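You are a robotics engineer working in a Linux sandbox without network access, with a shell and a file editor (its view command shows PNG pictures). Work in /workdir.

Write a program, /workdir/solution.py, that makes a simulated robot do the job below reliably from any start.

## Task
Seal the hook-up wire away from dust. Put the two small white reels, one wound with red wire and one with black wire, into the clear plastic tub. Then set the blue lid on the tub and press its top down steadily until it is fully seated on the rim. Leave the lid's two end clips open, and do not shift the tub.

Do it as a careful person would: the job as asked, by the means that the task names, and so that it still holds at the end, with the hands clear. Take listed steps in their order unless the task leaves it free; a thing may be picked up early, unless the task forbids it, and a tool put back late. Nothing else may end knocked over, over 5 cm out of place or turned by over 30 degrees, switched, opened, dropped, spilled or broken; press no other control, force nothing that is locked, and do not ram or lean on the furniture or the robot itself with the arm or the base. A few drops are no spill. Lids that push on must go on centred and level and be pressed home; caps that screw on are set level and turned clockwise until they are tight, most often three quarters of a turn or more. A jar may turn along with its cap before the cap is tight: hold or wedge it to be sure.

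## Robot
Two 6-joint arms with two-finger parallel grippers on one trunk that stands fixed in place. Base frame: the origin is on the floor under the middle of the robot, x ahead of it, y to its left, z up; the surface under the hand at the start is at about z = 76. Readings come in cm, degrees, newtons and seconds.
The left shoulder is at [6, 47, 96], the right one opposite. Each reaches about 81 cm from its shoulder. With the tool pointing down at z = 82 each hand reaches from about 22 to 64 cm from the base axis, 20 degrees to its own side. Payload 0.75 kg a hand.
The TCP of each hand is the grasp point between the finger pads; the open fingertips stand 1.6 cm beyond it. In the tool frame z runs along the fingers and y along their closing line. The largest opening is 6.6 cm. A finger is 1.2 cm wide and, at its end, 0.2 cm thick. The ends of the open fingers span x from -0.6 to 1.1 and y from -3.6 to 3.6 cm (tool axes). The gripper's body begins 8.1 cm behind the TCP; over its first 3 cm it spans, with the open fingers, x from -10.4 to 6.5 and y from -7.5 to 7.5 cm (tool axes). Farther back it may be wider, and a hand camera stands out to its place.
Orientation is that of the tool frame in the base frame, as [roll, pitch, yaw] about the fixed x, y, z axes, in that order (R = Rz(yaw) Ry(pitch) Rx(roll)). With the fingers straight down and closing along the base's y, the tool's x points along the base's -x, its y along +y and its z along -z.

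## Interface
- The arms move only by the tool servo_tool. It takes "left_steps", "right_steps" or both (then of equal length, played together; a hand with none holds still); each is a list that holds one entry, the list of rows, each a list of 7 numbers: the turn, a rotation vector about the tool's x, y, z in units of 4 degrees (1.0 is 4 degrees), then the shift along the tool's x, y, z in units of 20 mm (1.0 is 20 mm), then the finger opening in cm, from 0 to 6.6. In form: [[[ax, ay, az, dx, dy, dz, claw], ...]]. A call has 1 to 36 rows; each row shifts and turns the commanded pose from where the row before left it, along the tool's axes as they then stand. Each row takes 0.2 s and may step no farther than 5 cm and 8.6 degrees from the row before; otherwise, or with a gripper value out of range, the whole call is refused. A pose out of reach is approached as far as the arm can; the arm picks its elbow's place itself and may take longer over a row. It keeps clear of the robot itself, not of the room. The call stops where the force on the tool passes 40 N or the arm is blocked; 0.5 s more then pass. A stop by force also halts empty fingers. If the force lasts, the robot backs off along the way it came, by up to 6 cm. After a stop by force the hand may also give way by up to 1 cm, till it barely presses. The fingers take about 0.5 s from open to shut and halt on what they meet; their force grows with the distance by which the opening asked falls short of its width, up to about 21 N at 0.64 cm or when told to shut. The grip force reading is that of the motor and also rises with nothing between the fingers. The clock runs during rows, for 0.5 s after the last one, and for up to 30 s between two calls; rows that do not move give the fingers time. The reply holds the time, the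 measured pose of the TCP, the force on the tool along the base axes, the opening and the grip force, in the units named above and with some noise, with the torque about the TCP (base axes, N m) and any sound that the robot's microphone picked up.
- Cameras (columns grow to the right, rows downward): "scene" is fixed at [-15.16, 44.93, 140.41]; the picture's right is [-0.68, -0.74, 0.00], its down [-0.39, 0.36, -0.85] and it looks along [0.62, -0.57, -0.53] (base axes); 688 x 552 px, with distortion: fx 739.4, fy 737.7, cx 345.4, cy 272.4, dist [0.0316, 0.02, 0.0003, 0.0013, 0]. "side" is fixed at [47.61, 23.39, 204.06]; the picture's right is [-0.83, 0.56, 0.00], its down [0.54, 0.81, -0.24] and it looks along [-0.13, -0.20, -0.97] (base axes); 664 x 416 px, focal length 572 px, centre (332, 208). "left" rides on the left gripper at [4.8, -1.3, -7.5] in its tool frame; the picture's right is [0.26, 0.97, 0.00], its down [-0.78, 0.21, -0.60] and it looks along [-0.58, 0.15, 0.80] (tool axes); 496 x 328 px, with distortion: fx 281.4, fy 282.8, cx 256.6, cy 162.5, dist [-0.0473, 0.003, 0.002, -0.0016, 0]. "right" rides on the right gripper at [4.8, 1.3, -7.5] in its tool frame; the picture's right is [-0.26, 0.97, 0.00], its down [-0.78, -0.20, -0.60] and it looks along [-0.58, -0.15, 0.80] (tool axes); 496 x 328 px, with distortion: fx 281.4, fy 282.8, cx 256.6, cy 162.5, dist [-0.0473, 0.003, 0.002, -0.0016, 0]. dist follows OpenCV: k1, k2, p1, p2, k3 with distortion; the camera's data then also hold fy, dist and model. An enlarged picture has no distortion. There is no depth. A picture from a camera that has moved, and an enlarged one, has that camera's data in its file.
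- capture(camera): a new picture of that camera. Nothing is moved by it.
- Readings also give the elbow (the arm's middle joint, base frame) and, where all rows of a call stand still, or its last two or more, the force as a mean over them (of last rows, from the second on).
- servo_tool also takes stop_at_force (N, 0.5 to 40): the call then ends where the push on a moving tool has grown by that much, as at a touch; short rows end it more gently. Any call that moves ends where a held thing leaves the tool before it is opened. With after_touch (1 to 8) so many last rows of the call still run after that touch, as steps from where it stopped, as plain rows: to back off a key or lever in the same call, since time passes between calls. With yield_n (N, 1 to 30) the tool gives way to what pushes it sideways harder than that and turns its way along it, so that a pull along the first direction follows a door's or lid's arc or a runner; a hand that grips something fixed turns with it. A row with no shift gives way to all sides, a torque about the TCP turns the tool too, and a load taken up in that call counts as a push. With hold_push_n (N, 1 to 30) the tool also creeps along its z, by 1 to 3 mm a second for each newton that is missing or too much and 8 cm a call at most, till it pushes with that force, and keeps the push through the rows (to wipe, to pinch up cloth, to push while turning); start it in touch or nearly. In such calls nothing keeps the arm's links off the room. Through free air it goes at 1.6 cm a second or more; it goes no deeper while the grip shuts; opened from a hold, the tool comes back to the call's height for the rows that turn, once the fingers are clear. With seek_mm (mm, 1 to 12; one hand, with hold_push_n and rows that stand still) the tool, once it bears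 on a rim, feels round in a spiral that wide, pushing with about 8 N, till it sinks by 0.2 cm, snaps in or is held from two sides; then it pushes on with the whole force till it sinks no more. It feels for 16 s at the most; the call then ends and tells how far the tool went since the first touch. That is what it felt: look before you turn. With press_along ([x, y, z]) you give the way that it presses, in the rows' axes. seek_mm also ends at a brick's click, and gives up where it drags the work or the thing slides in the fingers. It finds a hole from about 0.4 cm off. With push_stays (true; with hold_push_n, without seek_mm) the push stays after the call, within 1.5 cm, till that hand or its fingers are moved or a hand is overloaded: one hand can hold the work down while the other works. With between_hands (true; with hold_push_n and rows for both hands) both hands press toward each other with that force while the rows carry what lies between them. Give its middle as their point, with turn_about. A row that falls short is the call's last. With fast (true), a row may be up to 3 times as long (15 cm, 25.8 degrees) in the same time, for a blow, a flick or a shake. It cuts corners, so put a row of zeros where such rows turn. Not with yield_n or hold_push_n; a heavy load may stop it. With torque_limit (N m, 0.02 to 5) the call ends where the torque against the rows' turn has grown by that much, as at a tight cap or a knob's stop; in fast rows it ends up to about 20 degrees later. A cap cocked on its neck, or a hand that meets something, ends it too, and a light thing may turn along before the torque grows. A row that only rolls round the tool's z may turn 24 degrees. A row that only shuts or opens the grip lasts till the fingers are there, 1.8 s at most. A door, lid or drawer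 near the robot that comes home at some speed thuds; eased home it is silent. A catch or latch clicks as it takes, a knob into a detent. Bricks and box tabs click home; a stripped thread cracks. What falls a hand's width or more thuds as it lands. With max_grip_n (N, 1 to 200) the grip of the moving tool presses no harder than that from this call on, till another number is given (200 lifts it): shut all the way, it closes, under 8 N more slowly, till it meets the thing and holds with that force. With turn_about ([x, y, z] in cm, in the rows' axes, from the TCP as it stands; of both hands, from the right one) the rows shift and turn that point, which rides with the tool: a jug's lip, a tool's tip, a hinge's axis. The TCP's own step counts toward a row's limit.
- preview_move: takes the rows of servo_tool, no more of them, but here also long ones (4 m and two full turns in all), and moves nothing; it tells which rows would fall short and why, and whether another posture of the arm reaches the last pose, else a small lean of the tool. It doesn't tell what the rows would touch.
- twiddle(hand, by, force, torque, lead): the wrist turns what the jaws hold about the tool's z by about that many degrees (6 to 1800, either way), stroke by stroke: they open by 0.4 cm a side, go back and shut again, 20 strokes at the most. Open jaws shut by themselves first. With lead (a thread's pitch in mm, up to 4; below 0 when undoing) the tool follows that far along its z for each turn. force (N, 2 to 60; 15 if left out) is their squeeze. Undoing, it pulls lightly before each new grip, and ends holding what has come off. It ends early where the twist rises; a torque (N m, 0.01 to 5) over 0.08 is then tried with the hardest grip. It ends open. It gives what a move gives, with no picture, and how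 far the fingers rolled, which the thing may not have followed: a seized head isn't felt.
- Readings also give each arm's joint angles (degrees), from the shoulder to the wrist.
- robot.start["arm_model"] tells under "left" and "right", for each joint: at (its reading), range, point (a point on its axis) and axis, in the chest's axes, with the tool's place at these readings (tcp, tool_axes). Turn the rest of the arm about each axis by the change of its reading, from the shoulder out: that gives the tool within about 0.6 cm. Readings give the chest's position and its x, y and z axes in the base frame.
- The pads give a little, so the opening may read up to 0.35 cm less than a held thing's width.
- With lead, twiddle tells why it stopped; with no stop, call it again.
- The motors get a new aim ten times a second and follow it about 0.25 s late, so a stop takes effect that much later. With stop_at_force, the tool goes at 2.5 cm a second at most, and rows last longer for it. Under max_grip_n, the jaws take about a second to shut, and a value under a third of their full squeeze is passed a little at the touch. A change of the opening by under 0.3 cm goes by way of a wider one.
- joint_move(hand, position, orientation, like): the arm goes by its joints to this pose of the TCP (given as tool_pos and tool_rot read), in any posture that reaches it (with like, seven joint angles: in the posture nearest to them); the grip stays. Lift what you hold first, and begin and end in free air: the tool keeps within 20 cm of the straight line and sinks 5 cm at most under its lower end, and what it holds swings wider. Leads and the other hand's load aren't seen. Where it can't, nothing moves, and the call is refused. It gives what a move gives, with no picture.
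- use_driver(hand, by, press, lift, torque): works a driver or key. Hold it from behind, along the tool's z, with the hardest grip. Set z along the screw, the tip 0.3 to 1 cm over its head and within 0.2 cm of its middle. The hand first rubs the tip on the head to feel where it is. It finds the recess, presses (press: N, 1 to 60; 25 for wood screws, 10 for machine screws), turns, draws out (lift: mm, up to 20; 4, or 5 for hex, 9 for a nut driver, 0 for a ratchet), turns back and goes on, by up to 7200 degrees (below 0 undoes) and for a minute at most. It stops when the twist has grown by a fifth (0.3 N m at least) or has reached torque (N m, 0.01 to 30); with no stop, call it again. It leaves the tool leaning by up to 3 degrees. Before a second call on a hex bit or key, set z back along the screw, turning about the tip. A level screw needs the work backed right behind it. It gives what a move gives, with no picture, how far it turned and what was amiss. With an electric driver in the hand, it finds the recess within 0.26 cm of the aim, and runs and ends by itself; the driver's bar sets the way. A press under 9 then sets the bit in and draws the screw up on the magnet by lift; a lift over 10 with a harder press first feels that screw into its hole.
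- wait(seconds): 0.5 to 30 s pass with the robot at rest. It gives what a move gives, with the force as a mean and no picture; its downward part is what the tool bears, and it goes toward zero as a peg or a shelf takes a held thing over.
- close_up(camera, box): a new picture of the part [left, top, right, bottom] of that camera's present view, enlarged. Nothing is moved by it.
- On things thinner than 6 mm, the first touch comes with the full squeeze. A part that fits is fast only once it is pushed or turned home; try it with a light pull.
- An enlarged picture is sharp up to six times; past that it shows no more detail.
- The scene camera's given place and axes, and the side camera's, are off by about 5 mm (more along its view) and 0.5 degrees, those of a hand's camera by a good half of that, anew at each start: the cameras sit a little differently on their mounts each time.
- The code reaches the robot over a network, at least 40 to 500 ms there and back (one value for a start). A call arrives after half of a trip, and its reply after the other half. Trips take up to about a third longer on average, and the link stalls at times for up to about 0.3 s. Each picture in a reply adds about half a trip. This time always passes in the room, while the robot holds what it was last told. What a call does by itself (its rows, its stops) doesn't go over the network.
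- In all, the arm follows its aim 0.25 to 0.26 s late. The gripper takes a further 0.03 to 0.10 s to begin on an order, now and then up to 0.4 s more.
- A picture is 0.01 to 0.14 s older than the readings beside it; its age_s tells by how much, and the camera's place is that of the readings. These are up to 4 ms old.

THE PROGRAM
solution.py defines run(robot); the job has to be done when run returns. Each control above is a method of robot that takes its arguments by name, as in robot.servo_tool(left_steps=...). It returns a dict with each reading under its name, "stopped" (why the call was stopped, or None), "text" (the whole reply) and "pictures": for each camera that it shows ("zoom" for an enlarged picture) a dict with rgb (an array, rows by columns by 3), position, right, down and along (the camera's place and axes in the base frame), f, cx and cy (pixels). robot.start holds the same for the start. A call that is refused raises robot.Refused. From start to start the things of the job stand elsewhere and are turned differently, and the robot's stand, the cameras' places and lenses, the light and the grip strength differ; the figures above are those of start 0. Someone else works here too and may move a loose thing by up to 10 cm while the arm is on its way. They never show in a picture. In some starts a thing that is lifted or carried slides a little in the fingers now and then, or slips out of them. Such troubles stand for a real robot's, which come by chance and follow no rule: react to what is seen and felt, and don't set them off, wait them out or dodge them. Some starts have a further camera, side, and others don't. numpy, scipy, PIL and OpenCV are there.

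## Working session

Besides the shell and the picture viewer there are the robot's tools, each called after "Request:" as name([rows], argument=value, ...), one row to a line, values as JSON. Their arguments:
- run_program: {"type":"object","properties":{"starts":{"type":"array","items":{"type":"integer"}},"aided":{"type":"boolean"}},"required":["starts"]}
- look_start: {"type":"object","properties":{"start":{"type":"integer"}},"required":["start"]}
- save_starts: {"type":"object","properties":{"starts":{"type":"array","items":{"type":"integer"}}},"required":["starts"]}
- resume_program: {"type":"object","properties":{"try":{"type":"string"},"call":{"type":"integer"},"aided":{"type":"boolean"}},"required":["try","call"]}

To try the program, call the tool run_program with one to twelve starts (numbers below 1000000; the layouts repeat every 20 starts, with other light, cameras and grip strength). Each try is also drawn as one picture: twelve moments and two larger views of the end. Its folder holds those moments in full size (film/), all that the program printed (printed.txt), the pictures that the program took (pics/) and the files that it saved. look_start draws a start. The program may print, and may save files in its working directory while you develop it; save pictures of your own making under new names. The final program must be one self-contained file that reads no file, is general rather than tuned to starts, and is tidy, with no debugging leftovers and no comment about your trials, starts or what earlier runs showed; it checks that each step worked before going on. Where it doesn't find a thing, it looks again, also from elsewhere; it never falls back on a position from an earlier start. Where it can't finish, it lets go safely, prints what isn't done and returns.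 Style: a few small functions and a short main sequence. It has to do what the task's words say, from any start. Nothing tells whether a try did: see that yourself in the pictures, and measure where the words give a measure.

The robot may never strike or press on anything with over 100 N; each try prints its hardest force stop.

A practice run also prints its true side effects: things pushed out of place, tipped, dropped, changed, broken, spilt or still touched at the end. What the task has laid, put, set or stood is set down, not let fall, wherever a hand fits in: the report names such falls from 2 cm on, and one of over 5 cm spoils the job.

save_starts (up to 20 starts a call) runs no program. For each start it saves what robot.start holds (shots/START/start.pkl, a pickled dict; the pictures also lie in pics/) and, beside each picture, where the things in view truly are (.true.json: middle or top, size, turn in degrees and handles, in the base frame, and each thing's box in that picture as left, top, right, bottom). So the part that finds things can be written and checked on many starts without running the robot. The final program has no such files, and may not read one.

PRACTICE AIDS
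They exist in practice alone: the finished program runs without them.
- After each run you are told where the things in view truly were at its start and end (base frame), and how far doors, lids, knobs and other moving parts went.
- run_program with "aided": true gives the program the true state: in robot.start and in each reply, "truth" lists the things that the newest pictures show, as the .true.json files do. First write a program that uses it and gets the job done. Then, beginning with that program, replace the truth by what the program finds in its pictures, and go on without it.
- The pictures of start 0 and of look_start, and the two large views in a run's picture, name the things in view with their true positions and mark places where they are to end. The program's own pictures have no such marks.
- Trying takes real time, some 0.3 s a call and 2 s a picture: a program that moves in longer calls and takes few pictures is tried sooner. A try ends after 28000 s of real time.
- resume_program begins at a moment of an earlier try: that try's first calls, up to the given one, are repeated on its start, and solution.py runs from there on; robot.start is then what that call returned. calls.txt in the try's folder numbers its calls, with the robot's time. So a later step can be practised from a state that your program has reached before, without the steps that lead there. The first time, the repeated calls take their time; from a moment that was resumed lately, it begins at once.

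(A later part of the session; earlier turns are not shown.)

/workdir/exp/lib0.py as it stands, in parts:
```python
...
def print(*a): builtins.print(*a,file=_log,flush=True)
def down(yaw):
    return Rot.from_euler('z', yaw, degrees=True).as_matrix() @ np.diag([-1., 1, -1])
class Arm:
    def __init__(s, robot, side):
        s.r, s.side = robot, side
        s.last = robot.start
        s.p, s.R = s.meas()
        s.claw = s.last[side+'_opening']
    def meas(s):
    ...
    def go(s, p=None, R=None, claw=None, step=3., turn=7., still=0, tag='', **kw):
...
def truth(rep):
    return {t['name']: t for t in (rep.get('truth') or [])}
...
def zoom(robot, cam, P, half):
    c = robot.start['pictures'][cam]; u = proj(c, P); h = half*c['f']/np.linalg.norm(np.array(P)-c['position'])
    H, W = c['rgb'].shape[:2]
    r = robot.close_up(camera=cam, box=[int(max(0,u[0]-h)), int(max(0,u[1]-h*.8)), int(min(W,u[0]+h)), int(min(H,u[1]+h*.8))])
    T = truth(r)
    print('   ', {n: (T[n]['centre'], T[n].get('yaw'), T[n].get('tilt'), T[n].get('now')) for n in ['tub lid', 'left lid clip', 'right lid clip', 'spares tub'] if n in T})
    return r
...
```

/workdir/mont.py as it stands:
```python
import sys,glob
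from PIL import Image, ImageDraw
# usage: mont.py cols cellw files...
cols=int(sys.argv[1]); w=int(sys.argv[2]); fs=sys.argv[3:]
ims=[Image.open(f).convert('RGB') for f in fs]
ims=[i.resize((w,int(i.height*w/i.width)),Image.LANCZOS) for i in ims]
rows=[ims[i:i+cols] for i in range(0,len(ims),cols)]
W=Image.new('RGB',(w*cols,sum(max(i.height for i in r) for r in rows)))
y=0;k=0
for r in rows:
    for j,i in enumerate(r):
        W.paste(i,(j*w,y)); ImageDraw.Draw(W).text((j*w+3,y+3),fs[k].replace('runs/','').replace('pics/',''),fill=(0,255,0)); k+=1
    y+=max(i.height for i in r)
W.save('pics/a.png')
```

View /workdir/pics/a.png

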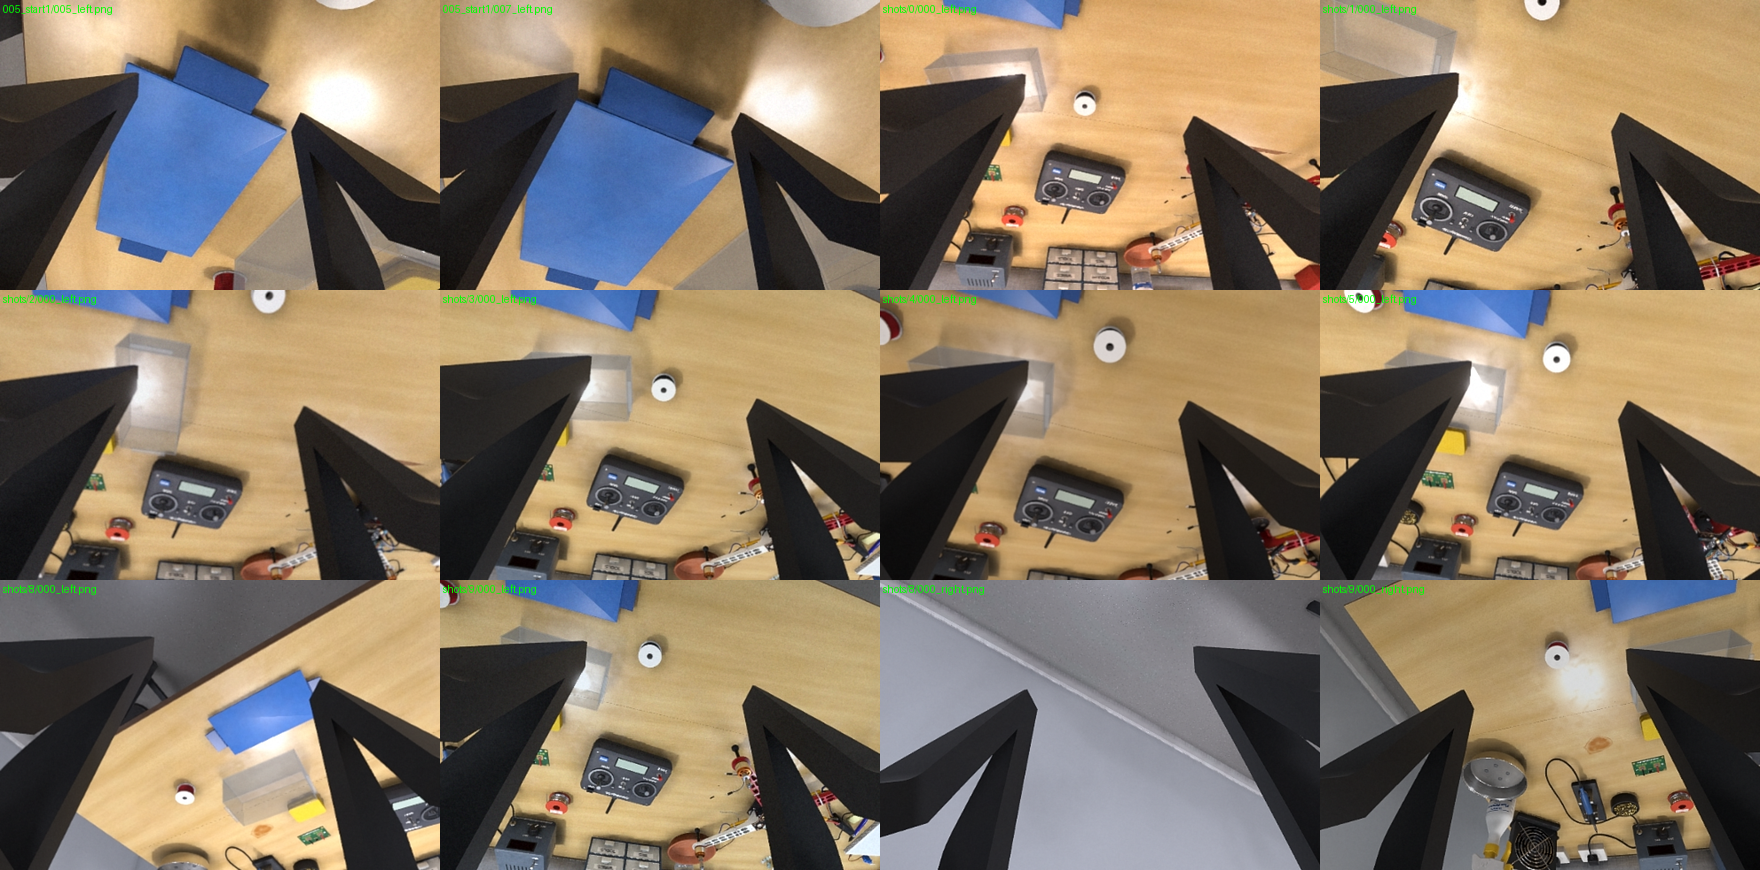

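```bash
cd /workdir
cat exp/lib0.py > solution.py; cat >> solution.py <<'E'
def run(robot):
    D = []
    def keep(tag, r, arm=None): D.append((tag, r, arm and dict(arm.last), arm and (arm.p, arm.R)))
    T = truth(robot.start)
    Rr = Arm(robot, 'right'); Rr.go([30,-35,105])
    L = Arm(robot, 'left'); L.go([30,35,105])
    for cam in ('scene', 'side'):
        for n, h in (('tub lid', 13), ('spares tub', 12), ('red wire reel', 6)):
            keep(cam+' '+n, zoom(robot, cam, truth(L.last)[n]['centre'], h))
    for A, yaw, s in ((L, -90, 1), (Rr, 90, -1)):
        c = np.array(truth(D[-1][1])[A.side+' lid clip']['centre'])
        for d, dy in (((0,0,14),0), ((0,0,9),0), ((0,0,5),0), ((0,0,9),0), ((2,0,9),0), ((-2,0,9),0), ((0,0,9),20), ((0,0,9),-20), ((-6,-9*s,13), 80*s)):
            A.go(c+d, down(yaw+dy), still=2)
            keep('hand', robot.capture(camera=A.side), A)
        for k in range(8): A.go(A.p+[0.1,0,0], step=.03)
        for k in range(8): A.go(A.p+[0,0,-.5], step=.1)
        A.go([30,35*s,105]); keep('all', robot.capture(camera='scene'))
    pickle.dump(D, open('data.pkl','wb'))
E
```

```text
(no output)
```

Request:
run_program(starts=[3,4,7], aided=true)

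```text
start 3: the program crashed; ended at 0 s after 1 calls; force stops 0; side effects: none; picture: runs/006_start3/film.png
truly, at the start (base frame, cm): red wire reel middle [35.2, -17.3, 77.2], turned 180.0 degrees; spares tub middle [46.1, 7.6, 79.0], turned 104.0 degrees; black wire reel middle [43.3, 20.2, 77.2], turned 82.0 degrees; right lid clip middle [32.0, -4.5, 76.7], turned to 99.9 degrees (shut 0.0, open 100.0); left lid clip middle [32.0, 14.5, 76.7], turned to 99.9 degrees (shut 0.0, open 100.0); tub lid middle [32.0, 5.0, 76.3], turned -90.0 degrees; sponge middle [57.5, 2.5, 76.9]; transmitter bind button middle [62.4, 15.7, 80.2], slid to -0.0 (shut 0.0, open 0.2); fourth motor middle [55.5, 42.8, 83.4], turned to 0.0 degrees (shut 0.0, open 360.0); red arming switch middle [63.6, 27.9, 81.4], turned to -22.0 degrees (shut -22.0, open 22.0); yaw stick middle [68.1, 15.9, 82.3], turned to 0.0 degrees (shut -26.0, open 26.0)
truly, at the end (base frame, cm): red wire reel middle [35.2, -17.3, 77.2], turned 180.0 degrees; spares tub middle [46.1, 7.6, 79.0], turned 104.0 degrees; black wire reel middle [43.3, 20.2, 77.2], turned 82.0 degrees; right lid clip middle [32.0, -4.5, 76.7], turned to 99.9 degrees (shut 0.0, open 100.0); left lid clip middle [32.0, 14.5, 76.7], turned to 99.9 degrees (shut 0.0, open 100.0); tub lid middle [32.0, 5.0, 76.3], turned -90.0 degrees; sponge middle [57.5, 2.5, 76.9]; transmitter bind button middle [62.4, 15.7, 80.2], slid to -0.0 (shut 0.0, open 0.2); fourth motor middle [55.5, 42.8, 83.4], turned to 0.0 degrees (shut 0.0, open 360.0); red arming switch middle [63.6, 27.9, 81.4], turned to -22.0 degrees (shut -22.0, open 22.0); yaw stick middle [68.1, 15.9, 82.3], turned to 0.0 degrees (shut -26.0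, open 26.0)
truly, parts that move: right lid clip turns from 0 (shut) to 100 (open) degrees: 99.9 at the start, 99.9 to 99.9 on the way, 99.9 at the end; left lid clip turns from 0 (shut) to 100 (open) degrees: 99.9 at the start, 99.9 to 99.9 on the way, 99.9 at the end; transmitter bind button slides from 0 (shut) to 2 (open) mm: -0 at the start, -0 to -0 on the way, -0 at the end; fourth motor turns from 0 (shut) to 360 (open) degrees: 0 at the start, 0 to 0 on the way, 0 at the end; red arming switch turns from -22 (shut) to 22 (open) degrees: -22 at the start, -22 to -22 on the way, -22 at the end; yaw stick turns from -26 (shut) to 26 (open) degrees: 0 at the start, 0 to 0 on the way, 0 at the end
Traceback (most recent call last):
  File "solution.py", line 63, in run
    Rr = Arm(robot, 'right'); Rr.go([30,-35,105])
                              ~~~~~^^^^^^^^^^^^^^
  File "solution.py", line 31, in go
    s.last = s.r.servo_tool(**{s.side+'_steps': [rows[i:i+36]]}, **kw)
             ~~~~~~~~~~~~~~^^^^^^^^^^^^^^^^^^^^^^^^^^^^^^^^^^^^^^^^^^^
Refused: 6.61 is not a number from 0 to 6.6

start 4: the program crashed; ended at 0 s after 1 calls; force stops 0; side effects: none; picture: runs/006_start4/film.png
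truly, at the start (base frame, cm): red wire reel middle [42.9, -17.4, 77.2], turned 91.0 degrees; spares tub middle [47.3, -3.2, 79.0], turned -83.0 degrees; black wire reel middle [37.5, 10.2, 77.2], turned 66.0 degrees; left lid clip middle [32.0, 4.5, 76.7], turned to 99.9 degrees (shut 0.0, open 100.0); tub lid middle [32.0, -5.0, 76.3], turned -90.0 degrees; right lid clip middle [32.0, -14.5, 76.7], turned to 99.9 degrees (shut 0.0, open 100.0); fourth propeller nut middle [55.5, 32.8, 86.9], turned -90.0 degrees; transmitter bind button middle [62.4, 5.7, 80.2], slid to -0.0 (shut 0.0, open 0.2); fourth motor middle [55.5, 32.8, 83.4], turned to 0.0 degrees (shut 0.0, open 360.0); red arming switch middle [63.6, 17.9, 81.4], turned to -22.0 degrees (shut -22.0, open 22.0); sponge middle [57.5, -7.5, 76.9]; yaw stick middle [68.1, 5.9, 82.3], turned to 0.0 degrees (shut -26.0, open 26.0); transmitter power switch middle [68.3, 11.0, 81.4], turned to -22.0 degrees (shut -22.0, open 22.0); throttle stick middle [68.1, 16.0, 81.9], turned to -26.0 degrees (shut -26.0, open 26.0); radio transmitter middle [71.9, 10.5, 78.3], turned -98.0 degrees
truly, at the end (base frame, cm): red wire reel middle [42.9, -17.4, 77.2], turned 91.0 degrees; spares tub middle [47.3, -3.2, 79.0], turned -83.0 degrees; black wire reel middle [37.5, 10.2, 77.2], turned 66.0 degrees; left lid clip middle [32.0, 4.5, 76.7], turned to 99.9 degrees (shut 0.0, open 100.0); tub lid middle [32.0, -5.0, 76.3], turned -90.0 degrees; right lid clip middle [32.0, -14.5, 76.7], turned to 99.9 degrees (shut 0.0, open 100.0); fourth propeller nut middle [55.5, 32.8, 86.9], turned -90.0 degrees; transmitter bind button middle [62.4, 5.7, 80.2], slid to -0.0 (shut 0.0, open 0.2); fourth motor middle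 [55.5, 32.8, 83.4], turned to 0.0 degrees (shut 0.0, open 360.0); red arming switch middle [63.6, 17.9, 81.4], turned to -22.0 degrees (shut -22.0, open 22.0); sponge middle [57.5, -7.5, 76.9]; yaw stick middle [68.1, 5.9, 82.3], turned to 0.0 degrees (shut -26.0, open 26.0); transmitter power switch middle [68.3, 11.0, 81.4], turned to -22.0 degrees (shut -22.0, open 22.0); throttle stick middle [68.1, 16.0, 81.9], turned to -26.0 degrees (shut -26.0, open 26.0); radio transmitter middle [71.9, 10.5, 78.3], turned -98.0 degrees
truly, parts that move: left lid clip turns from 0 (shut) to 100 (open) degrees: 99.9 at the start, 99.9 to 99.9 on the way, 99.9 at the end; right lid clip turns from 0 (shut) to 100 (open) degrees: 99.9 at the start, 99.9 to 99.9 on the way, 99.9 at the end; transmitter bind button slides from 0 (shut) to 2 (open) mm: -0 at the start, -0 to -0 on the way, -0 at the end; fourth motor turns from 0 (shut) to 360 (open) degrees: 0 at the start, 0 to 0 on the way, 0 at the end; red arming switch turns from -22 (shut) to 22 (open) degrees: -22 at the start, -22 to -22 on the way, -22 at the end; yaw stick turns from -26 (shut) to 26 (open) degrees: 0 at the start, 0 to 0 on the way, 0 at the end; transmitter power switch turns from -22 (shut) to 22 (open) degrees: -22 at the start, -22 to -22 on the way, -22 at the end; throttle stick turns from -26 (shut) to 26 (open) degrees: -26 at the start, -26 to -26 on the way, -26 at the end
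Traceback (most recent call last):
  File "solution.py", line 63, in run
    Rr = Arm(robot, 'right'); Rr.go([30,-35,105])
                              ~~~~~^^^^^^^^^^^^^^
  File "solution.py", line 31, in go
    s.last = s.r.servo_tool(**{s.side+'_steps': [rows[i:i+36]]}, **kw)
             ~~~~~~~~~~~~~~^^^^^^^^^^^^^^^^^^^^^^^^^^^^^^^^^^^^^^^^^^^
Refused: 6.61 is not a number from 0 to 6.6

start 7: the program ran to its end; ended at 102 s after 80 calls; force stops 0; side effects: none; picture: runs/006_start7/film.png
truly, at the start (base frame, cm): red wire reel middle [46.0, -14.4, 77.2], turned -90.0 degrees; spares tub middle [47.8, 3.6, 79.0], turned 87.0 degrees; black wire reel middle [42.1, 17.0, 77.2], turned -91.0 degrees; right lid clip middle [32.0, -4.5, 76.7], turned to 99.9 degrees (shut 0.0, open 100.0); tub lid middle [32.0, 5.0, 76.3], turned -90.0 degrees; left lid clip middle [32.0, 14.5, 76.7], turned to 99.9 degrees (shut 0.0, open 100.0); sponge middle [57.5, 2.5, 76.9]; transmitter bind button middle [62.4, 15.7, 80.2], slid to -0.0 (shut 0.0, open 0.2); steel parts dish middle [62.5, -34.0, 78.1], turned -90.0 degrees; green power board middle [70.0, 0.0, 76.2], turned -84.0 degrees
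truly, at the end (base frame, cm): red wire reel middle [46.0, -14.4, 77.2], turned -90.0 degrees; spares tub middle [47.8, 3.6, 79.0], turned 87.0 degrees; black wire reel middle [42.1, 17.0, 77.2], turned -91.0 degrees; left lid clip middle [32.0, 14.5, 76.7], turned to 99.9 degrees (shut 0.0, open 100.0); right lid clip middle [32.0, -4.5, 76.7], turned to 99.9 degrees (shut 0.0, open 100.0); tub lid middle [32.0, 5.0, 76.3], turned -90.0 degrees; red arming switch middle [63.6, 27.9, 81.4], turned to -22.0 degrees (shut -22.0, open 22.0); steel parts dish middle [62.5, -34.0, 78.1], turned -90.0 degrees
truly, parts that move: right lid clip turns from 0 (shut) to 100 (open) degrees: 99.9 at the start, 99.9 to 99.9 on the way, 99.9 at the end; left lid clip turns from 0 (shut) to 100 (open) degrees: 99.9 at the start, 99.9 to 99.9 on the way, 99.9 at the end; transmitter bind button slides from 0 (shut) to 2 (open) mm: -0 at the start, -0 to -0 on the way, -0 at the end; red arming switch turns from -22 (shut) to 22 (open) degrees: -22 at the start, -22 to -22 on the way, -22 at the end; yaw stick turns from -26 (shut) to 26 (open) degrees: 0 at the start, 0 to 0 on the way, 0 at the end; transmitter power switch turns from -22 (shut) to 22 (open) degrees: -22 at the start, -22 to -22 on the way, -22 at the end; throttle stick turns from -26 (shut) to 26 (open) degrees: -26 at the start, -26 to -26 on the way, -26 at the end
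```

```bash
cd /workdir; sed -i "s/s.claw = s.last\[side+'_opening'\]/s.claw = 6.6/" exp/lib0.py; grep cmd runs/006_start7/log.txt | sed -n 11,27p | cut -c1-110; mkdir -p src; cat > src/a_geom.py <<'E'
import cv2
import numpy as np
from scipy.ndimage import gaussian_filter1d
from scipy.spatial.transform import Rotation

TABLE = 76.0
TUB = np.array([8.0, 4.2, 3.0])
LID = np.array([8.4, 4.6, 0.125])


def pose(at=(0, 0, 0), turn=(0, 0, 0)):
    T = np.eye(4)
    T[:3, :3] = Rotation.from_rotvec(turn, degrees=True).as_matrix()
    T[:3, 3] = at
    return T


inv = np.linalg.inv
norm = np.linalg.norm


def apply(T, points):
    return np.asarray(points, float) @ T[:3, :3].T + T[:3, 3]


def turn_of(T):
    return Rotation.from_matrix(T[:3, :3]).as_rotvec(degrees=True)


def twist(T):
    return np.r_[T[:3, 3], turn_of(T)]


class View:
    def __init__(self, picture):
        self.f, self.centre = picture["f"], np.array([picture["cx"], picture["cy"]])
        rgb = np.ascontiguousarray(picture["rgb"])
        if picture.get("dist") is not None:
            ideal = np.array([[self.f, 0, self.centre[0]], [0, self.f, self.centre[1]], [0, 0, 1]])
            real = ideal.copy()
            real[1, 1] = picture["fy"]
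            rgb = cv2.undistort(rgb, real, np.asarray(picture["dist"], float), None, ideal)
        self.rgb = rgb.astype(np.float32)
        self.size = np.array(rgb.shape[1::-1])
        axes = np.column_stack([picture["right"], picture["down"], picture["along"]])
        self.pose = pose(picture["position"], turn_of(axes))

    def project(self, points):
        p = apply(inv(self.pose), points)
        return self.centre + self.f * p[..., :2] / np.maximum(p[..., 2:], 0.5)


def sample(image, pixels):
    flat = pixels.reshape(len(pixels), -1, 2).astype(np.float32)
    values = cv2.remap(image, flat, None, cv2.INTER_LINEAR, borderMode=cv2.BORDER_REPLICATE)
    return values.reshape(pixels.shape[:-1] + image.shape[2:])
E
cat > exp/v1.py <<'E'
import sys,pickle; sys.path.insert(0,'src')
from a_geom import *
from PIL import Image
D=pickle.load(open('runs/006_start7/data.pkl','rb'))
ims=[]
for i,(tag,r,l,c) in enumerate(D[:6]):
    p=list(r['pictures'].values())[0]; Image.fromarray(p['rgb']).save(f'/tmp/d{i}.png')
E
python3 exp/v1.py; python3 mont.py 3 600 /tmp/d[0-5].png $(ls runs/006_start7/pics/*left.png | sed -n '2p;4p;10p')
```

```text
 t 25.9 cmd [26.   5.5 89.7] err [0.06 0.11 0.29] rerr [-0.38  0.17  0.1 ] F [-6.8, 17.8, -2.4] open 6.6 0.0 s
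 t 27.6 cmd [26.1  5.5 89.7] err [-0.04  0.07  0.31] rerr [-0.39  0.07  0.1 ] F [-6.9, 14.9, -1.6] open 6.6 0.
 t 29.0 cmd [26.2  5.5 89.7] err [-0.13  0.03  0.24] rerr [-0.28  0.15  0.1 ] F [-6.4, 13.7, -1.8] open 6.6 0.
 t 30.4 cmd [26.3  5.5 89.7] err [-0.2  -0.01  0.26] rerr [-0.28  0.15  0.1 ] F [-8.4, 17.7, -1.5] open 6.6 0.
 t 31.9 cmd [26.4  5.5 89.7] err [-0.28 -0.05  0.27] rerr [-0.28  0.15  0.1 ] F [-9.8, 16.6, -2.6] open 6.6 0.
 t 33.3 cmd [26.5  5.5 89.7] err [-0.27 -0.06  0.29] rerr [-0.28  0.15  0.1 ] F [-9.5, 16.8, -2.4] open 6.6 0.
 t 34.8 cmd [26.6  5.5 89.7] err [-0.33 -0.08  0.3 ] rerr [-0.28  0.15  0.1 ] F [-7.9, 14.7, -1.4] open 6.6 0.
 t 36.2 cmd [26.7  5.5 89.7] err [-0.39 -0.09  0.34] rerr [-0.28  0.15  0.1 ] F [-8.1, 15.0, -1.8] open 6.6 0.
 t 37.7 cmd [26.8  5.5 89.7] err [-0.38 -0.07  0.34] rerr [-0.28  0.15  0.1 ] F [-9.4, 16.2, -1.7] open 6.6 0.
 t 39.3 cmd [26.8  5.5 89.2] err [-0.28 -0.22  0.55] rerr [-0.41 -0.03 -0.  ] F [-3.8, 7.1, 3.5] open 6.6 0.2 
 t 40.9 cmd [26.8  5.5 88.7] err [-0.19 -0.39  0.73] rerr [-0.86 -0.26  0.1 ] F [0.8, -5.0, 7.3] open 6.6 0.0 
 t 42.6 cmd [26.8  5.5 88.2] err [-0.18 -0.41  0.71] rerr [-0.64 -0.19  0.1 ] F [0.2, -1.3, 5.7] open 6.6 0.1 
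 t 44.2 cmd [26.8  5.5 87.7] err [-0.14 -0.48  0.8 ] rerr [-0.86 -0.26  0.1 ] F [2.1, -4.0, 7.1] open 6.6 0.0 
 t 45.9 cmd [26.8  5.5 87.2] err [-0.15 -0.41  0.8 ] rerr [-0.74 -0.17  0.1 ] F [1.0, -3.2, 6.3] open 6.6 0.0 
 t 47.6 cmd [26.8  5.5 86.7] err [-0.17 -0.45  0.79] rerr [-0.86 -0.26  0.1 ] F [1.9, -3.2, 6.7] open 6.6 0.1 
 t 49.4 cmd [26.8  5.5 86.2] err [-0.13 -0.46  0.77] rerr [-0.86 -0.26  0.1 ] F [1.7, -3.9, 6.1] open 6.6 0.1 
 t 51.0 cmd [26.8  5.5 85.7] err [-0.17 -0.38  0.84] rerr [-0.86 -0.26  0.1 ] F [1.7, -4.4, 6.4] open 6.6 0.1 
```

View /workdir/pics/a.png

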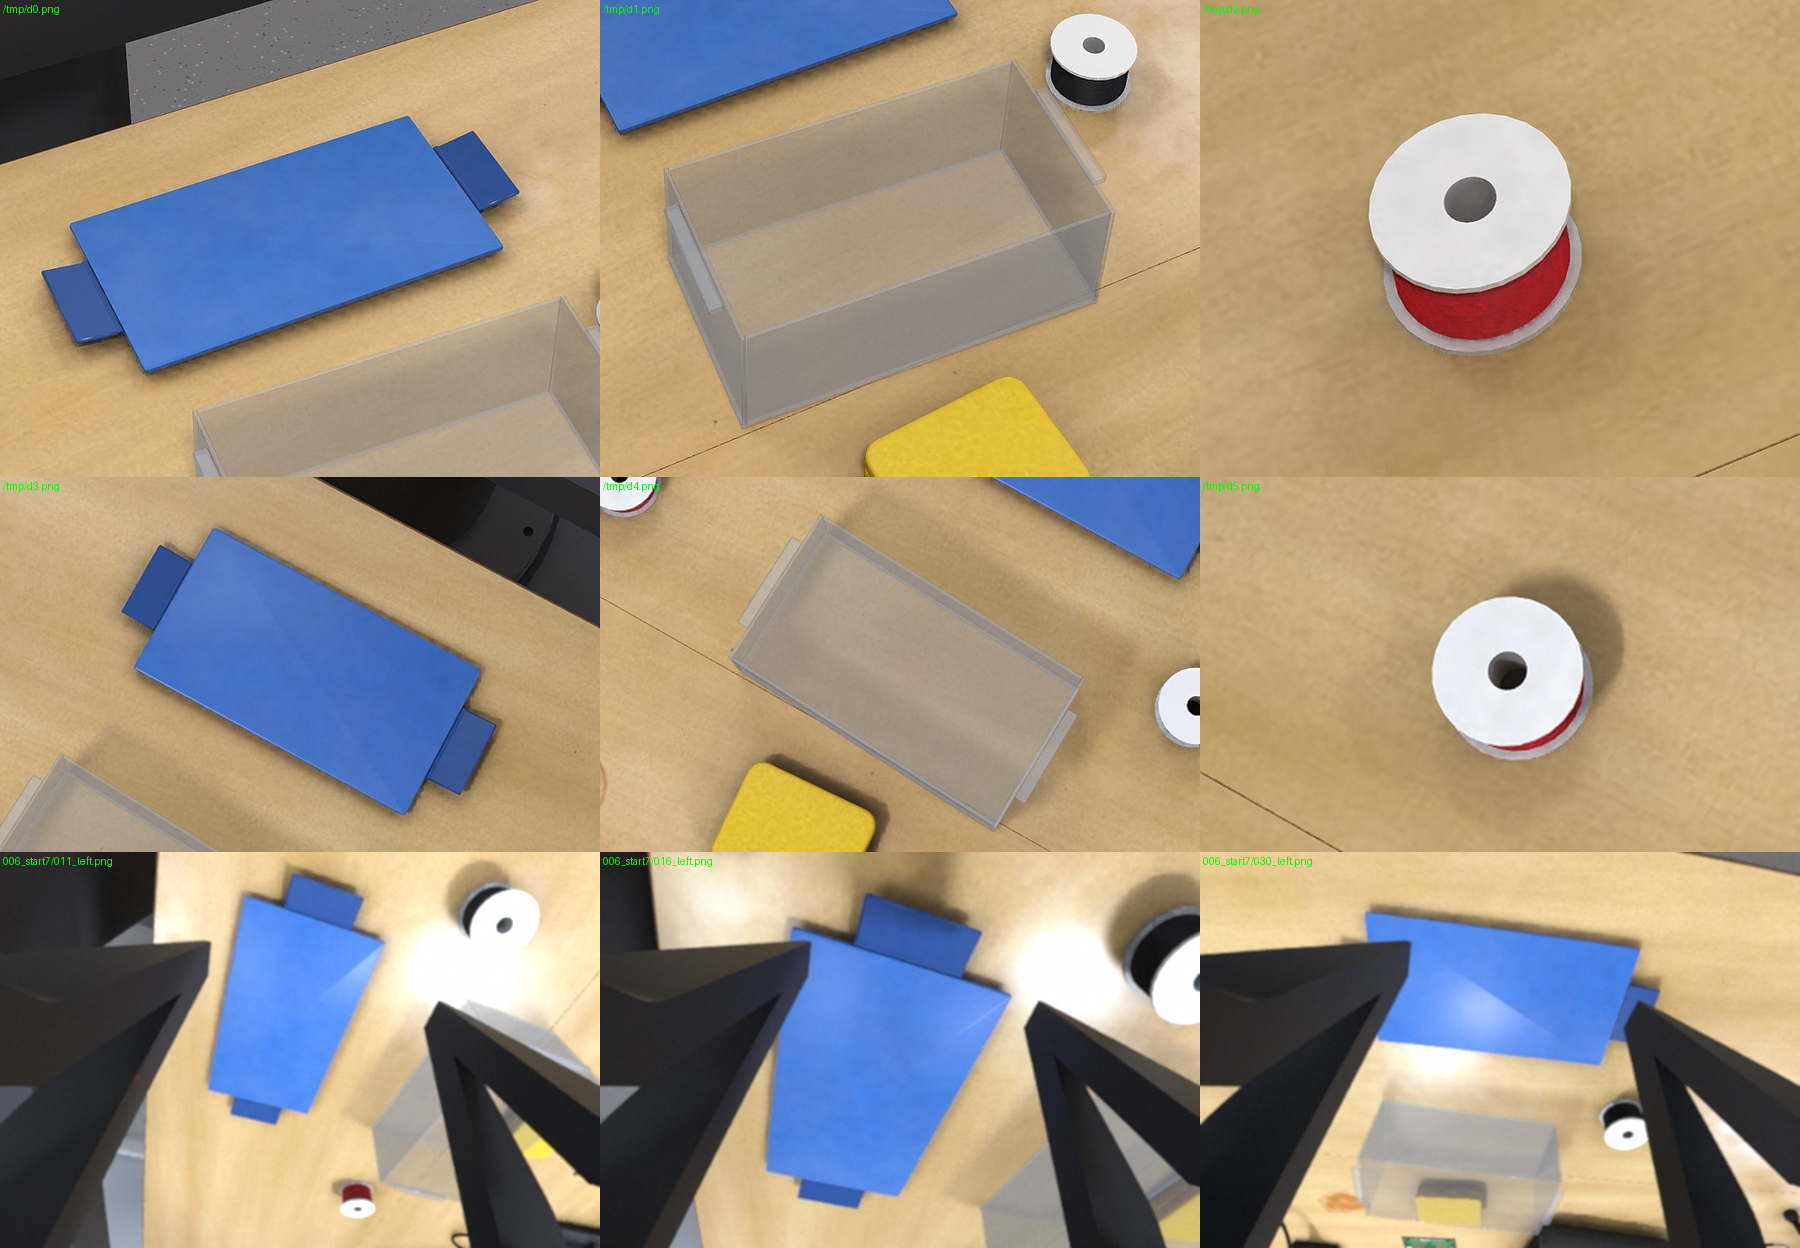

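```bash
cd /workdir; cat > src/b_vis.py <<'E'
from a_geom import *
from collections import namedtuple
CLIP = np.array([1.05, 2.2, 0.08]); CLIP_AT = np.array([9.55, 0, 0.15]); REEL=np.array([1.875,1.875,1.175])

def line_marks(a, b, inside, spacing=0.5):
    a, b = np.asarray(a, float), np.asarray(b, float)
    count = int(norm(b - a) / spacing)
    at = a + (np.arange(count)[:, None] + 1) / (count + 1) * (b - a)
    return np.stack([at, at + 0.01 * (b - a), 0 * at + inside], axis=1)


def box_marks(half, place, eye):
    eye, marks = apply(inv(place), eye), []
    for i, j, k in ((0, 1, 2), (1, 2, 0), (2, 0, 1)):
        for si, sj in ((1, 1), (1, -1), (-1, 1), (-1, -1)):
            if (si * eye[i] > half[i]) != (sj * eye[j] > half[j]):
                ends = np.zeros((2, 3))
                ends[:, i], ends[:, j], ends[:, k] = si, sj, (-1, 1)
                marks.append(line_marks(*ends * half, (0, 0, 0)))
    return apply(place, np.concatenate(marks))


def lid_marks(eye):
    plate = box_marks(LID, pose(), eye)
    marks = [plate[abs(plate[:, 0, 1]) > CLIP[1] + 0.3]]
    for end in (1, -1):
        clip = box_marks(CLIP, pose(CLIP_AT * (end, 1, 1), (0, -10 * end, 0)), eye)
        marks.append(clip[abs(clip[:, 0, 0]) > LID[0] + 0.4])
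    return np.concatenate(marks)


def tub_marks(eye):
    marks = box_marks(TUB, pose(), eye)
    return marks[(abs(marks[:, 0, 1]) > 2.9) | (marks[:, 0, 2] < 0)]


def warmth(rgb):
    return (rgb[..., 0] - rgb[..., 2]) / (rgb[..., 0] + rgb[..., 2] + 20)

Shape = namedtuple("Shape", "marks look contrast")
LIDS = Shape(lid_marks, lambda rgb: np.clip(-warmth(rgb), -0.2, 0.3), 0.2)
TUBS = Shape(tub_marks, lambda rgb: -abs(warmth(rgb)) - 0.15 * np.log(rgb[..., 0] + 20), 0.06)


def outline(view, marks):
    at, ahead, inside = np.moveaxis(view.project(marks), 1, 0)
    along = (ahead - at) / (norm(ahead - at, axis=1, keepdims=True) + 1e-9)
    out = along[:, ::-1] * (1, -1)
    return at, along, out * np.sign(np.sum(out * (at - inside), axis=1, keepdims=True))


def find_edges(view, image, marks, reach):
    at, along, out = outline(view, marks)
    steps = np.arange(-reach - 4, reach + 4.1, 0.25)
    grid = at[:, None, None] + steps[:, None, None] * out[:, None, None] + np.arange(-3, 4)[:, None] * along[:, None, None]
    drop = -14 * gaussian_filter1d(sample(image, grid).mean(axis=2), 4, order=1)
    best = np.argmax(drop * np.clip(1 - (steps / (reach + 2)) ** 2, 0, 1), axis=1)
    seen = np.all((at > 3) & (at < view.size - 4), axis=1)
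    return at + steps[best, None] * out, out, drop[np.arange(len(at)), best], seen


def fit(shape, guess, views, slack=(3, 3, 3, 8, 8, 8), reach=1.0):
    images = [shape.look(v.rgb) for v in views]
    T = guess
    for span in reach * np.array([1, 0.7, 0.5, 0.3, 0.2, 0.1, 0, 0]):
        rows, gaps, weights, support = [], [], [], []
        for view, image in zip(views, images):
            eye = apply(inv(T), view.pose[:3, 3])
            marks = shape.marks(eye)
            pixels = max(2.5, span * view.f / norm(eye))
            edge, out, drop, seen = find_edges(view, image, apply(T, marks), pixels)
            gap = lambda U: np.sum((edge - view.project(apply(U, marks[:, 0]))) * out, axis=1) / (0.3 * pixels)
            gaps.append(gap(T))
            rows.append(np.column_stack([(gaps[-1] - gap(T @ pose(d[:3], d[3:]))) / 0.01 for d in 0.01 * np.eye(6)]))
            weights.append(seen * np.clip(drop / shape.contrast, 0, 1))
            support.append(((drop > 0.4 * shape.contrast) & (abs(gaps[-1]) < 2) & seen).mean())
        J, r, w = map(np.concatenate, (rows, gaps, weights))
        prior, step = np.diag(np.array(slack, float) ** -2), np.zeros(6)
        for _ in range(5):
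            JW = J.T * w / (1 + (r - J @ step) ** 2)
            step = np.linalg.solve(JW @ J + prior, JW @ r + prior @ twist(inv(T) @ guess))
        T = T @ pose(step[:3], step[3:])
    fit.res = (r, w, JW @ J + prior)
    return T, support
E
cat > exp/dbg.py <<'E'
import sys,pickle; sys.path.insert(0,'src')
import numpy as np, cv2
from PIL import Image
np.set_printoptions(precision=2, suppress=True, linewidth=170)
E
cat > exp/v2.py <<'E'
from dbg import *
from b_vis import *
import b_vis
from scipy.optimize import least_squares
D=pickle.load(open('runs/006_start7/data.pkl','rb'))
Tl=pose([32,5,76.575],(0,0,-90)); Tt=pose([47.8,3.6,79],(0,0,87))
def dims(shape,T,v,arrs,free):
    eye=apply(inv(T), v.pose[:3,3]); m=shape.marks(eye)
    edge,out,drop,seen=find_edges(v,shape.look(v.rgb),apply(T,m),6)
    P=m[:,0]; ok=(drop>.4*shape.contrast)&seen
    def res(x):
        Q=free(P,x[6:])
        return np.r_[np.sum((edge-v.project(apply(T@pose(x[:3],x[3:6]),Q)))*out,1)[ok], x[:6]*.01, x[6:]*.1]
    s=least_squares(res,np.zeros(6+arrs),loss='cauchy',f_scale=.5); return s.x[6:], np.median(abs(s.fun))
def lidfree(P,x):
    Q=P.copy(); c=abs(P[:,0])>8.5
    Q[~c,0]*=1+x[0]/8.4
    Q[c,0]+=np.sign(P[c,0])*x[1]; Q[c,1]*=1+x[2]/2.2; Q[c,2]+=x[3]; return Q
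def tubfree(P,x): return P*(1+np.array([x[0]/TUB[0],0,x[1]/3]))
for i,(tag,r,l,c) in enumerate(D):
    v=View(list(r['pictures'].values())[0])
    if 'lid' in tag:
        T,s=fit(LIDS,Tl,[v]); print(tag,T[:3,3]-Tl[:3,3],turn_of(T@inv(Tl)),np.array(s),dims(LIDS,T,v,4,lidfree))
    if 'spares' in tag:
        T,s=fit(TUBS,Tt,[v],slack=(3,3,.5,.5,.5,8)); print(tag,T[:3,3]-Tt[:3,3],turn_of(T@inv(Tt)),np.array(s),dims(TUBS,T,v,2,tubfree))
    if tag=='hand':
        side=list(r['pictures'])[0]
        T,s=fit(LIDS,Tl,[v],reach=2.5)
        tool=pose(l[side+'_tool_pos'],Rotation.from_euler('xyz',l[side+'_tool_rot'],degrees=True).as_rotvec(degrees=True))
        true=Tl@inv(T)@tool
        print(side,tool[:3,3],'true-read',true[:3,3]-tool[:3,3],turn_of(true@inv(tool)),'tool',turn_of(inv(tool)@true),np.array(s),twist(inv(tool)@v.pose), dims(LIDS,T,v,4,lidfree)[0])
E
PYTHONPATH=exp python3 exp/v2.py
```

```text
Traceback (most recent call last):
  File "/workdir/exp/v2.py", line 1, in <module>
    from dbg import *
  File "/workdir/exp/dbg.py", line 2, in <module>
    import numpy as np, cv2
ModuleNotFoundError: No module named 'cv2'
```

```bash
cd /workdir; python3 exp/v2.py
```

```text
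scene tub lid [-1.35 -0.16 -1.24] [-0.4   0.09  0.18] [1.] (array([-0.  , -0.07, -0.02, -0.01]), np.float64(0.038517062779244715))
scene spares tub [-1.15  0.08 -1.11] [-0.24  0.07  0.18] [0.85] (array([0.07, 0.01]), np.float64(0.036586661195867884))
side tub lid [ 0.01  0.33 -0.45] [ 0.96  1.35 -0.05] [1.] (array([ 0.  , -0.09, -0.  , -0.03]), np.float64(0.05492237883186456))
side spares tub [ 0.06  0.09 -0.73] [ 0.03 -0.58  0.15] [0.83] (array([-0.15,  0.47]), np.float64(0.06652716350684154))
left [31.97 14.76 90.97] true-read [-0.23 -0.3  -0.44] [-0.78  1.41  2.39] tool [ 1.41 -0.78 -2.39] [1.] [  4.87  -1.28  -7.49 -31.23 -24.07  72.33] [-0.03 -0.14  0.   -0.05]
left [32.37 14.12 86.4 ] true-read [-0.24 -0.29 -0.41] [-0.61  1.19  2.53] tool [ 1.16 -0.6  -2.54] [1.] [  4.87  -1.27  -7.48 -31.27 -24.04  72.31] [-0.02 -0.12  0.   -0.03]
left [32.35 14.1  82.26] true-read [-0.22 -0.27 -0.34] [-0.39  1.14  2.68] tool [ 1.11 -0.38 -2.7 ] [0.94] [  4.87  -1.29  -7.46 -31.25 -24.04  72.38] [-0.02 -0.11 -0.01 -0.02]
left [31.77 14.82 84.22] true-read [-0.24 -0.3  -0.34] [-0.37  1.14  2.59] tool [ 1.2  -0.43 -2.56] [1.] [  4.84  -1.29  -7.47 -31.24 -24.05  72.39] [-0.03 -0.13 -0.   -0.03]
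left [33.78 14.43 85.61] true-read [-0.28 -0.28 -0.35] [-0.51  1.17  2.63] tool [ 1.17 -0.53 -2.63] [0.9] [  4.86  -1.3   -7.49 -31.21 -24.07  72.3 ] [-0.02 -0.12  0.01 -0.04]
left [29.96 14.62 84.91] true-read [-0.19 -0.31 -0.34] [-0.4   1.48  2.6 ] tool [ 1.53 -0.45 -2.56] [1.] [  4.87  -1.31  -7.49 -31.27 -24.06  72.35] [-0.02 -0.11 -0.02 -0.03]
left [31.76 14.56 85.84] true-read [-3.47 -1.43  2.07] [ 6.57 -7.42  6.43] tool [-9.21  3.7  -6.41] [0.53] [  4.85  -1.27  -7.5  -31.19 -24.05  72.34] [ 1.05  1.27 -0.28 -0.14]
left [31.8  14.52 85.87] true-read [-0.37 -0.18 -0.38] [-0.43  1.16  2.59] tool [ 0.93 -0.8  -2.59] [1.] [  4.84  -1.27  -7.49 -31.29 -24.05  72.37] [-0.04 -0.14  0.   -0.03]
left [26.06  5.61 89.99] true-read [ 0.17 -0.28 -0.37] [-0.64  0.8   2.33] tool [ 0.77  0.66 -2.33] [0.81] [  4.85  -1.24  -7.49 -31.15 -24.04  72.33] [-0.   -0.08 -0.01 -0.05]
right [31.98 -4.58 91.16] true-read [-0.39 -0.41  0.21] [ 1.22  0.57 -1.2 ] tool [-0.57 -1.21  1.21] [1.] [  4.78   1.41  -7.43 -25.63 -33.25 100.81] [-0.04 -0.14 -0.   -0.02]
right [32.07 -4.31 86.46] true-read [-0.36 -0.37  0.28] [ 0.94  0.59 -1.38] tool [-0.57 -0.92  1.4 ] [1.] [  4.81   1.39  -7.43 -25.64 -33.27 100.79] [-0.04 -0.14  0.   -0.02]
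right [32.12 -4.19 82.53] true-read [-0.35 -0.34  0.33] [ 0.74  0.47 -1.47] tool [-0.45 -0.72  1.48] [0.96] [  4.81   1.4   -7.4  -25.56 -33.22 100.77] [-0.02 -0.1  -0.   -0.01]
right [31.71 -4.91 84.13] true-read [-0.36 -0.3   0.33] [ 0.8   0.51 -1.42] tool [-0.55 -0.83  1.39] [1.] [  4.8    1.41  -7.42 -25.55 -33.29 100.75] [-0.04 -0.12  0.   -0.01]
right [33.78 -4.52 85.8 ] true-read [-0.39 -0.35  0.31] [ 0.92  0.48 -1.4 ] tool [-0.47 -0.91  1.41] [0.89] [  4.79   1.41  -7.41 -25.62 -33.25 100.78] [-0.04 -0.14  0.   -0.02]
right [30.07 -4.84 84.41] true-read [-0.34 -0.31  0.3 ] [ 0.78  0.54 -1.39] tool [-0.56 -0.8   1.37] [0.97] [  4.79   1.42  -7.45 -25.61 -33.19 100.78] [-0.03 -0.12 -0.   -0.01]
right [31.85 -4.57 85.75] true-read [-0.26 -0.45  0.29] [ 0.9   0.42 -1.38] tool [-0.09 -0.99  1.39] [1.] [  4.74   1.42  -7.42 -25.62 -33.18 100.82] [-0.03 -0.12  0.01 -0.03]
right [31.89 -4.62 85.8 ] true-read [-0.34 -0.2   0.38] [ 0.86  1.03 -1.27] tool [-1.26 -0.46  1.27] [0.75] [  4.86   1.44  -7.42 -25.55 -33.26 100.76] [ 0.08  0.01 -0.02  0.04]
right [26.05  4.34 90.1 ] true-read [-0.42  0.46  0.31] [ 0.26  0.59 -1.21] tool [-0.35  0.53  1.21] [0.82] [  4.95   1.32  -7.44 -25.57 -33.35 100.71] [ 0.02 -0.06 -0.    0.04]
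```

```bash
cd /workdir; sed -i 's/CLIP = np.array(\[1.05, 2.2, 0.08\]); CLIP_AT = np.array(\[9.55, 0, 0.15\])/CLIP = np.array([1.0, 2.2, 0.08]); CLIP_AT = np.array([9.5, 0, 0.13])/' src/b_vis.py; cat > exp/v3.py <<'E'
from dbg import *
from b_vis import *
D=pickle.load(open('runs/006_start7/data.pkl','rb'))
S=pickle.load(open('shots/7/start.pkl','rb'))
Tl=pose([32,5,76.575],(0,0,-90)); Tt=pose([47.8,3.6,79],(0,0,87))
def flat(v,z,cx,cy):
    g=np.stack([*np.meshgrid(np.arange(-8,8,.04)+cx,np.arange(-8,8,.04)+cy),np.full((400,400),z)],-1)
    return sample(v.rgb,v.project(g))
for cam,pics in (('scene',[S['pictures']['scene']]+[list(d[1]['pictures'].values())[0] for d in D if d[0] in('all','scene tub lid','scene spares tub')]),('side',[S['pictures']['side']]+[list(d[1]['pictures'].values())[0] for d in D if d[0] in('side tub lid','side spares tub')])):
    z={'scene':-1.2,'side':-.5}[cam]
    a0=pose([z*(cam=='scene'),0,z])
    for p in pics:
        v=View(p)
        A,s=fit(LIDS,a0@Tl,[v],slack=(3,3,.001,.001,.001,.3)); B,s2=fit(TUBS,a0@Tt,[v],slack=(3,3,.001,.001,.001,.3))
        print(cam,p['f'],p['position'],p['along'],A[:3,3]-Tl[:3,3],np.array(s),B[:3,3]-Tt[:3,3],np.array(s2))
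E
python3 exp/v3.py
```

```text
scene 687.8 [ 86.85 -20.04 140.76] [-0.68  0.31 -0.67] [-1.36 -0.2  -1.2 ] [1.] [-1.25  0.08 -1.2 ] [0.85]
scene 2322.8 [ 86.85 -20.04 140.76] [-0.68  0.31 -0.67] [-1.31 -0.2  -1.2 ] [1.] [-1.2  0.1 -1.2] [0.37]
scene 2196.1 [ 86.85 -20.04 140.76] [-0.68  0.31 -0.67] [-1.31 -0.2  -1.2 ] [0.33] [-1.2  0.1 -1.2] [0.85]
scene 687.8 [ 86.85 -20.04 140.76] [-0.68  0.31 -0.67] [-1.36 -0.21 -1.2 ] [1.] [-1.25  0.08 -1.2 ] [0.85]
scene 687.8 [ 86.85 -20.04 140.76] [-0.68  0.31 -0.67] [-1.36 -0.2  -1.2 ] [1.] [-1.25  0.09 -1.2 ] [0.85]
side 571.5 [ 57.85  10.91 202.63] [-0.23 -0.13 -0.97] [-0.02  0.23 -0.5 ] [0.94] [ 0.06  0.07 -0.5 ] [0.99]
side 2584.1 [ 57.85  10.91 202.63] [-0.23 -0.13 -0.97] [-0.01  0.39 -0.5 ] [0.89] [ 0.08  0.58 -0.5 ] [0.22]
side 2701.5 [ 57.85  10.91 202.63] [-0.23 -0.13 -0.97] [ 0.02  0.4  -0.5 ] [0.22] [ 0.08  0.09 -0.5 ] [0.83]
```

```bash
cd /workdir; cat > exp/v4.py <<'E'
from dbg import *
from b_vis import *
import itertools
D=pickle.load(open('runs/006_start7/data.pkl','rb'))
Tt=pose([47.8,3.6,79],(0,0,87))
out=[]
for tag,r,l,c in D[:6]:
    if 'spares' not in tag: continue
    v=View(list(r['pictures'].values())[0])
    T,s=fit(TUBS,Tt,[v],slack=(3,3,.5,.5,.5,8))
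    im=np.clip((v.rgb-[160,140,110])*2.5+128,0,255).astype(np.uint8); k=1.4
    im=cv2.resize(im,None,fx=k,fy=k,interpolation=cv2.INTER_CUBIC)
    for sg in itertools.product((1,-1),repeat=3):
        u=(v.project(apply(T,TUB*sg))+.5)*k-.5; cv2.circle(im,tuple(np.round(u).astype(int)),2,(255,0,0),-1)
    out.append(im[40:740 if 'scene' in tag else 560])
W=np.zeros((700,sum(o.shape[1] for o in out),3),np.uint8); x=0
for o in out: W[:o.shape[0],x:x+o.shape[1]]=o; x+=o.shape[1]
Image.fromarray(W).save('pics/a.png')
E
python3 exp/v4.py
```

```text
(no output)
```

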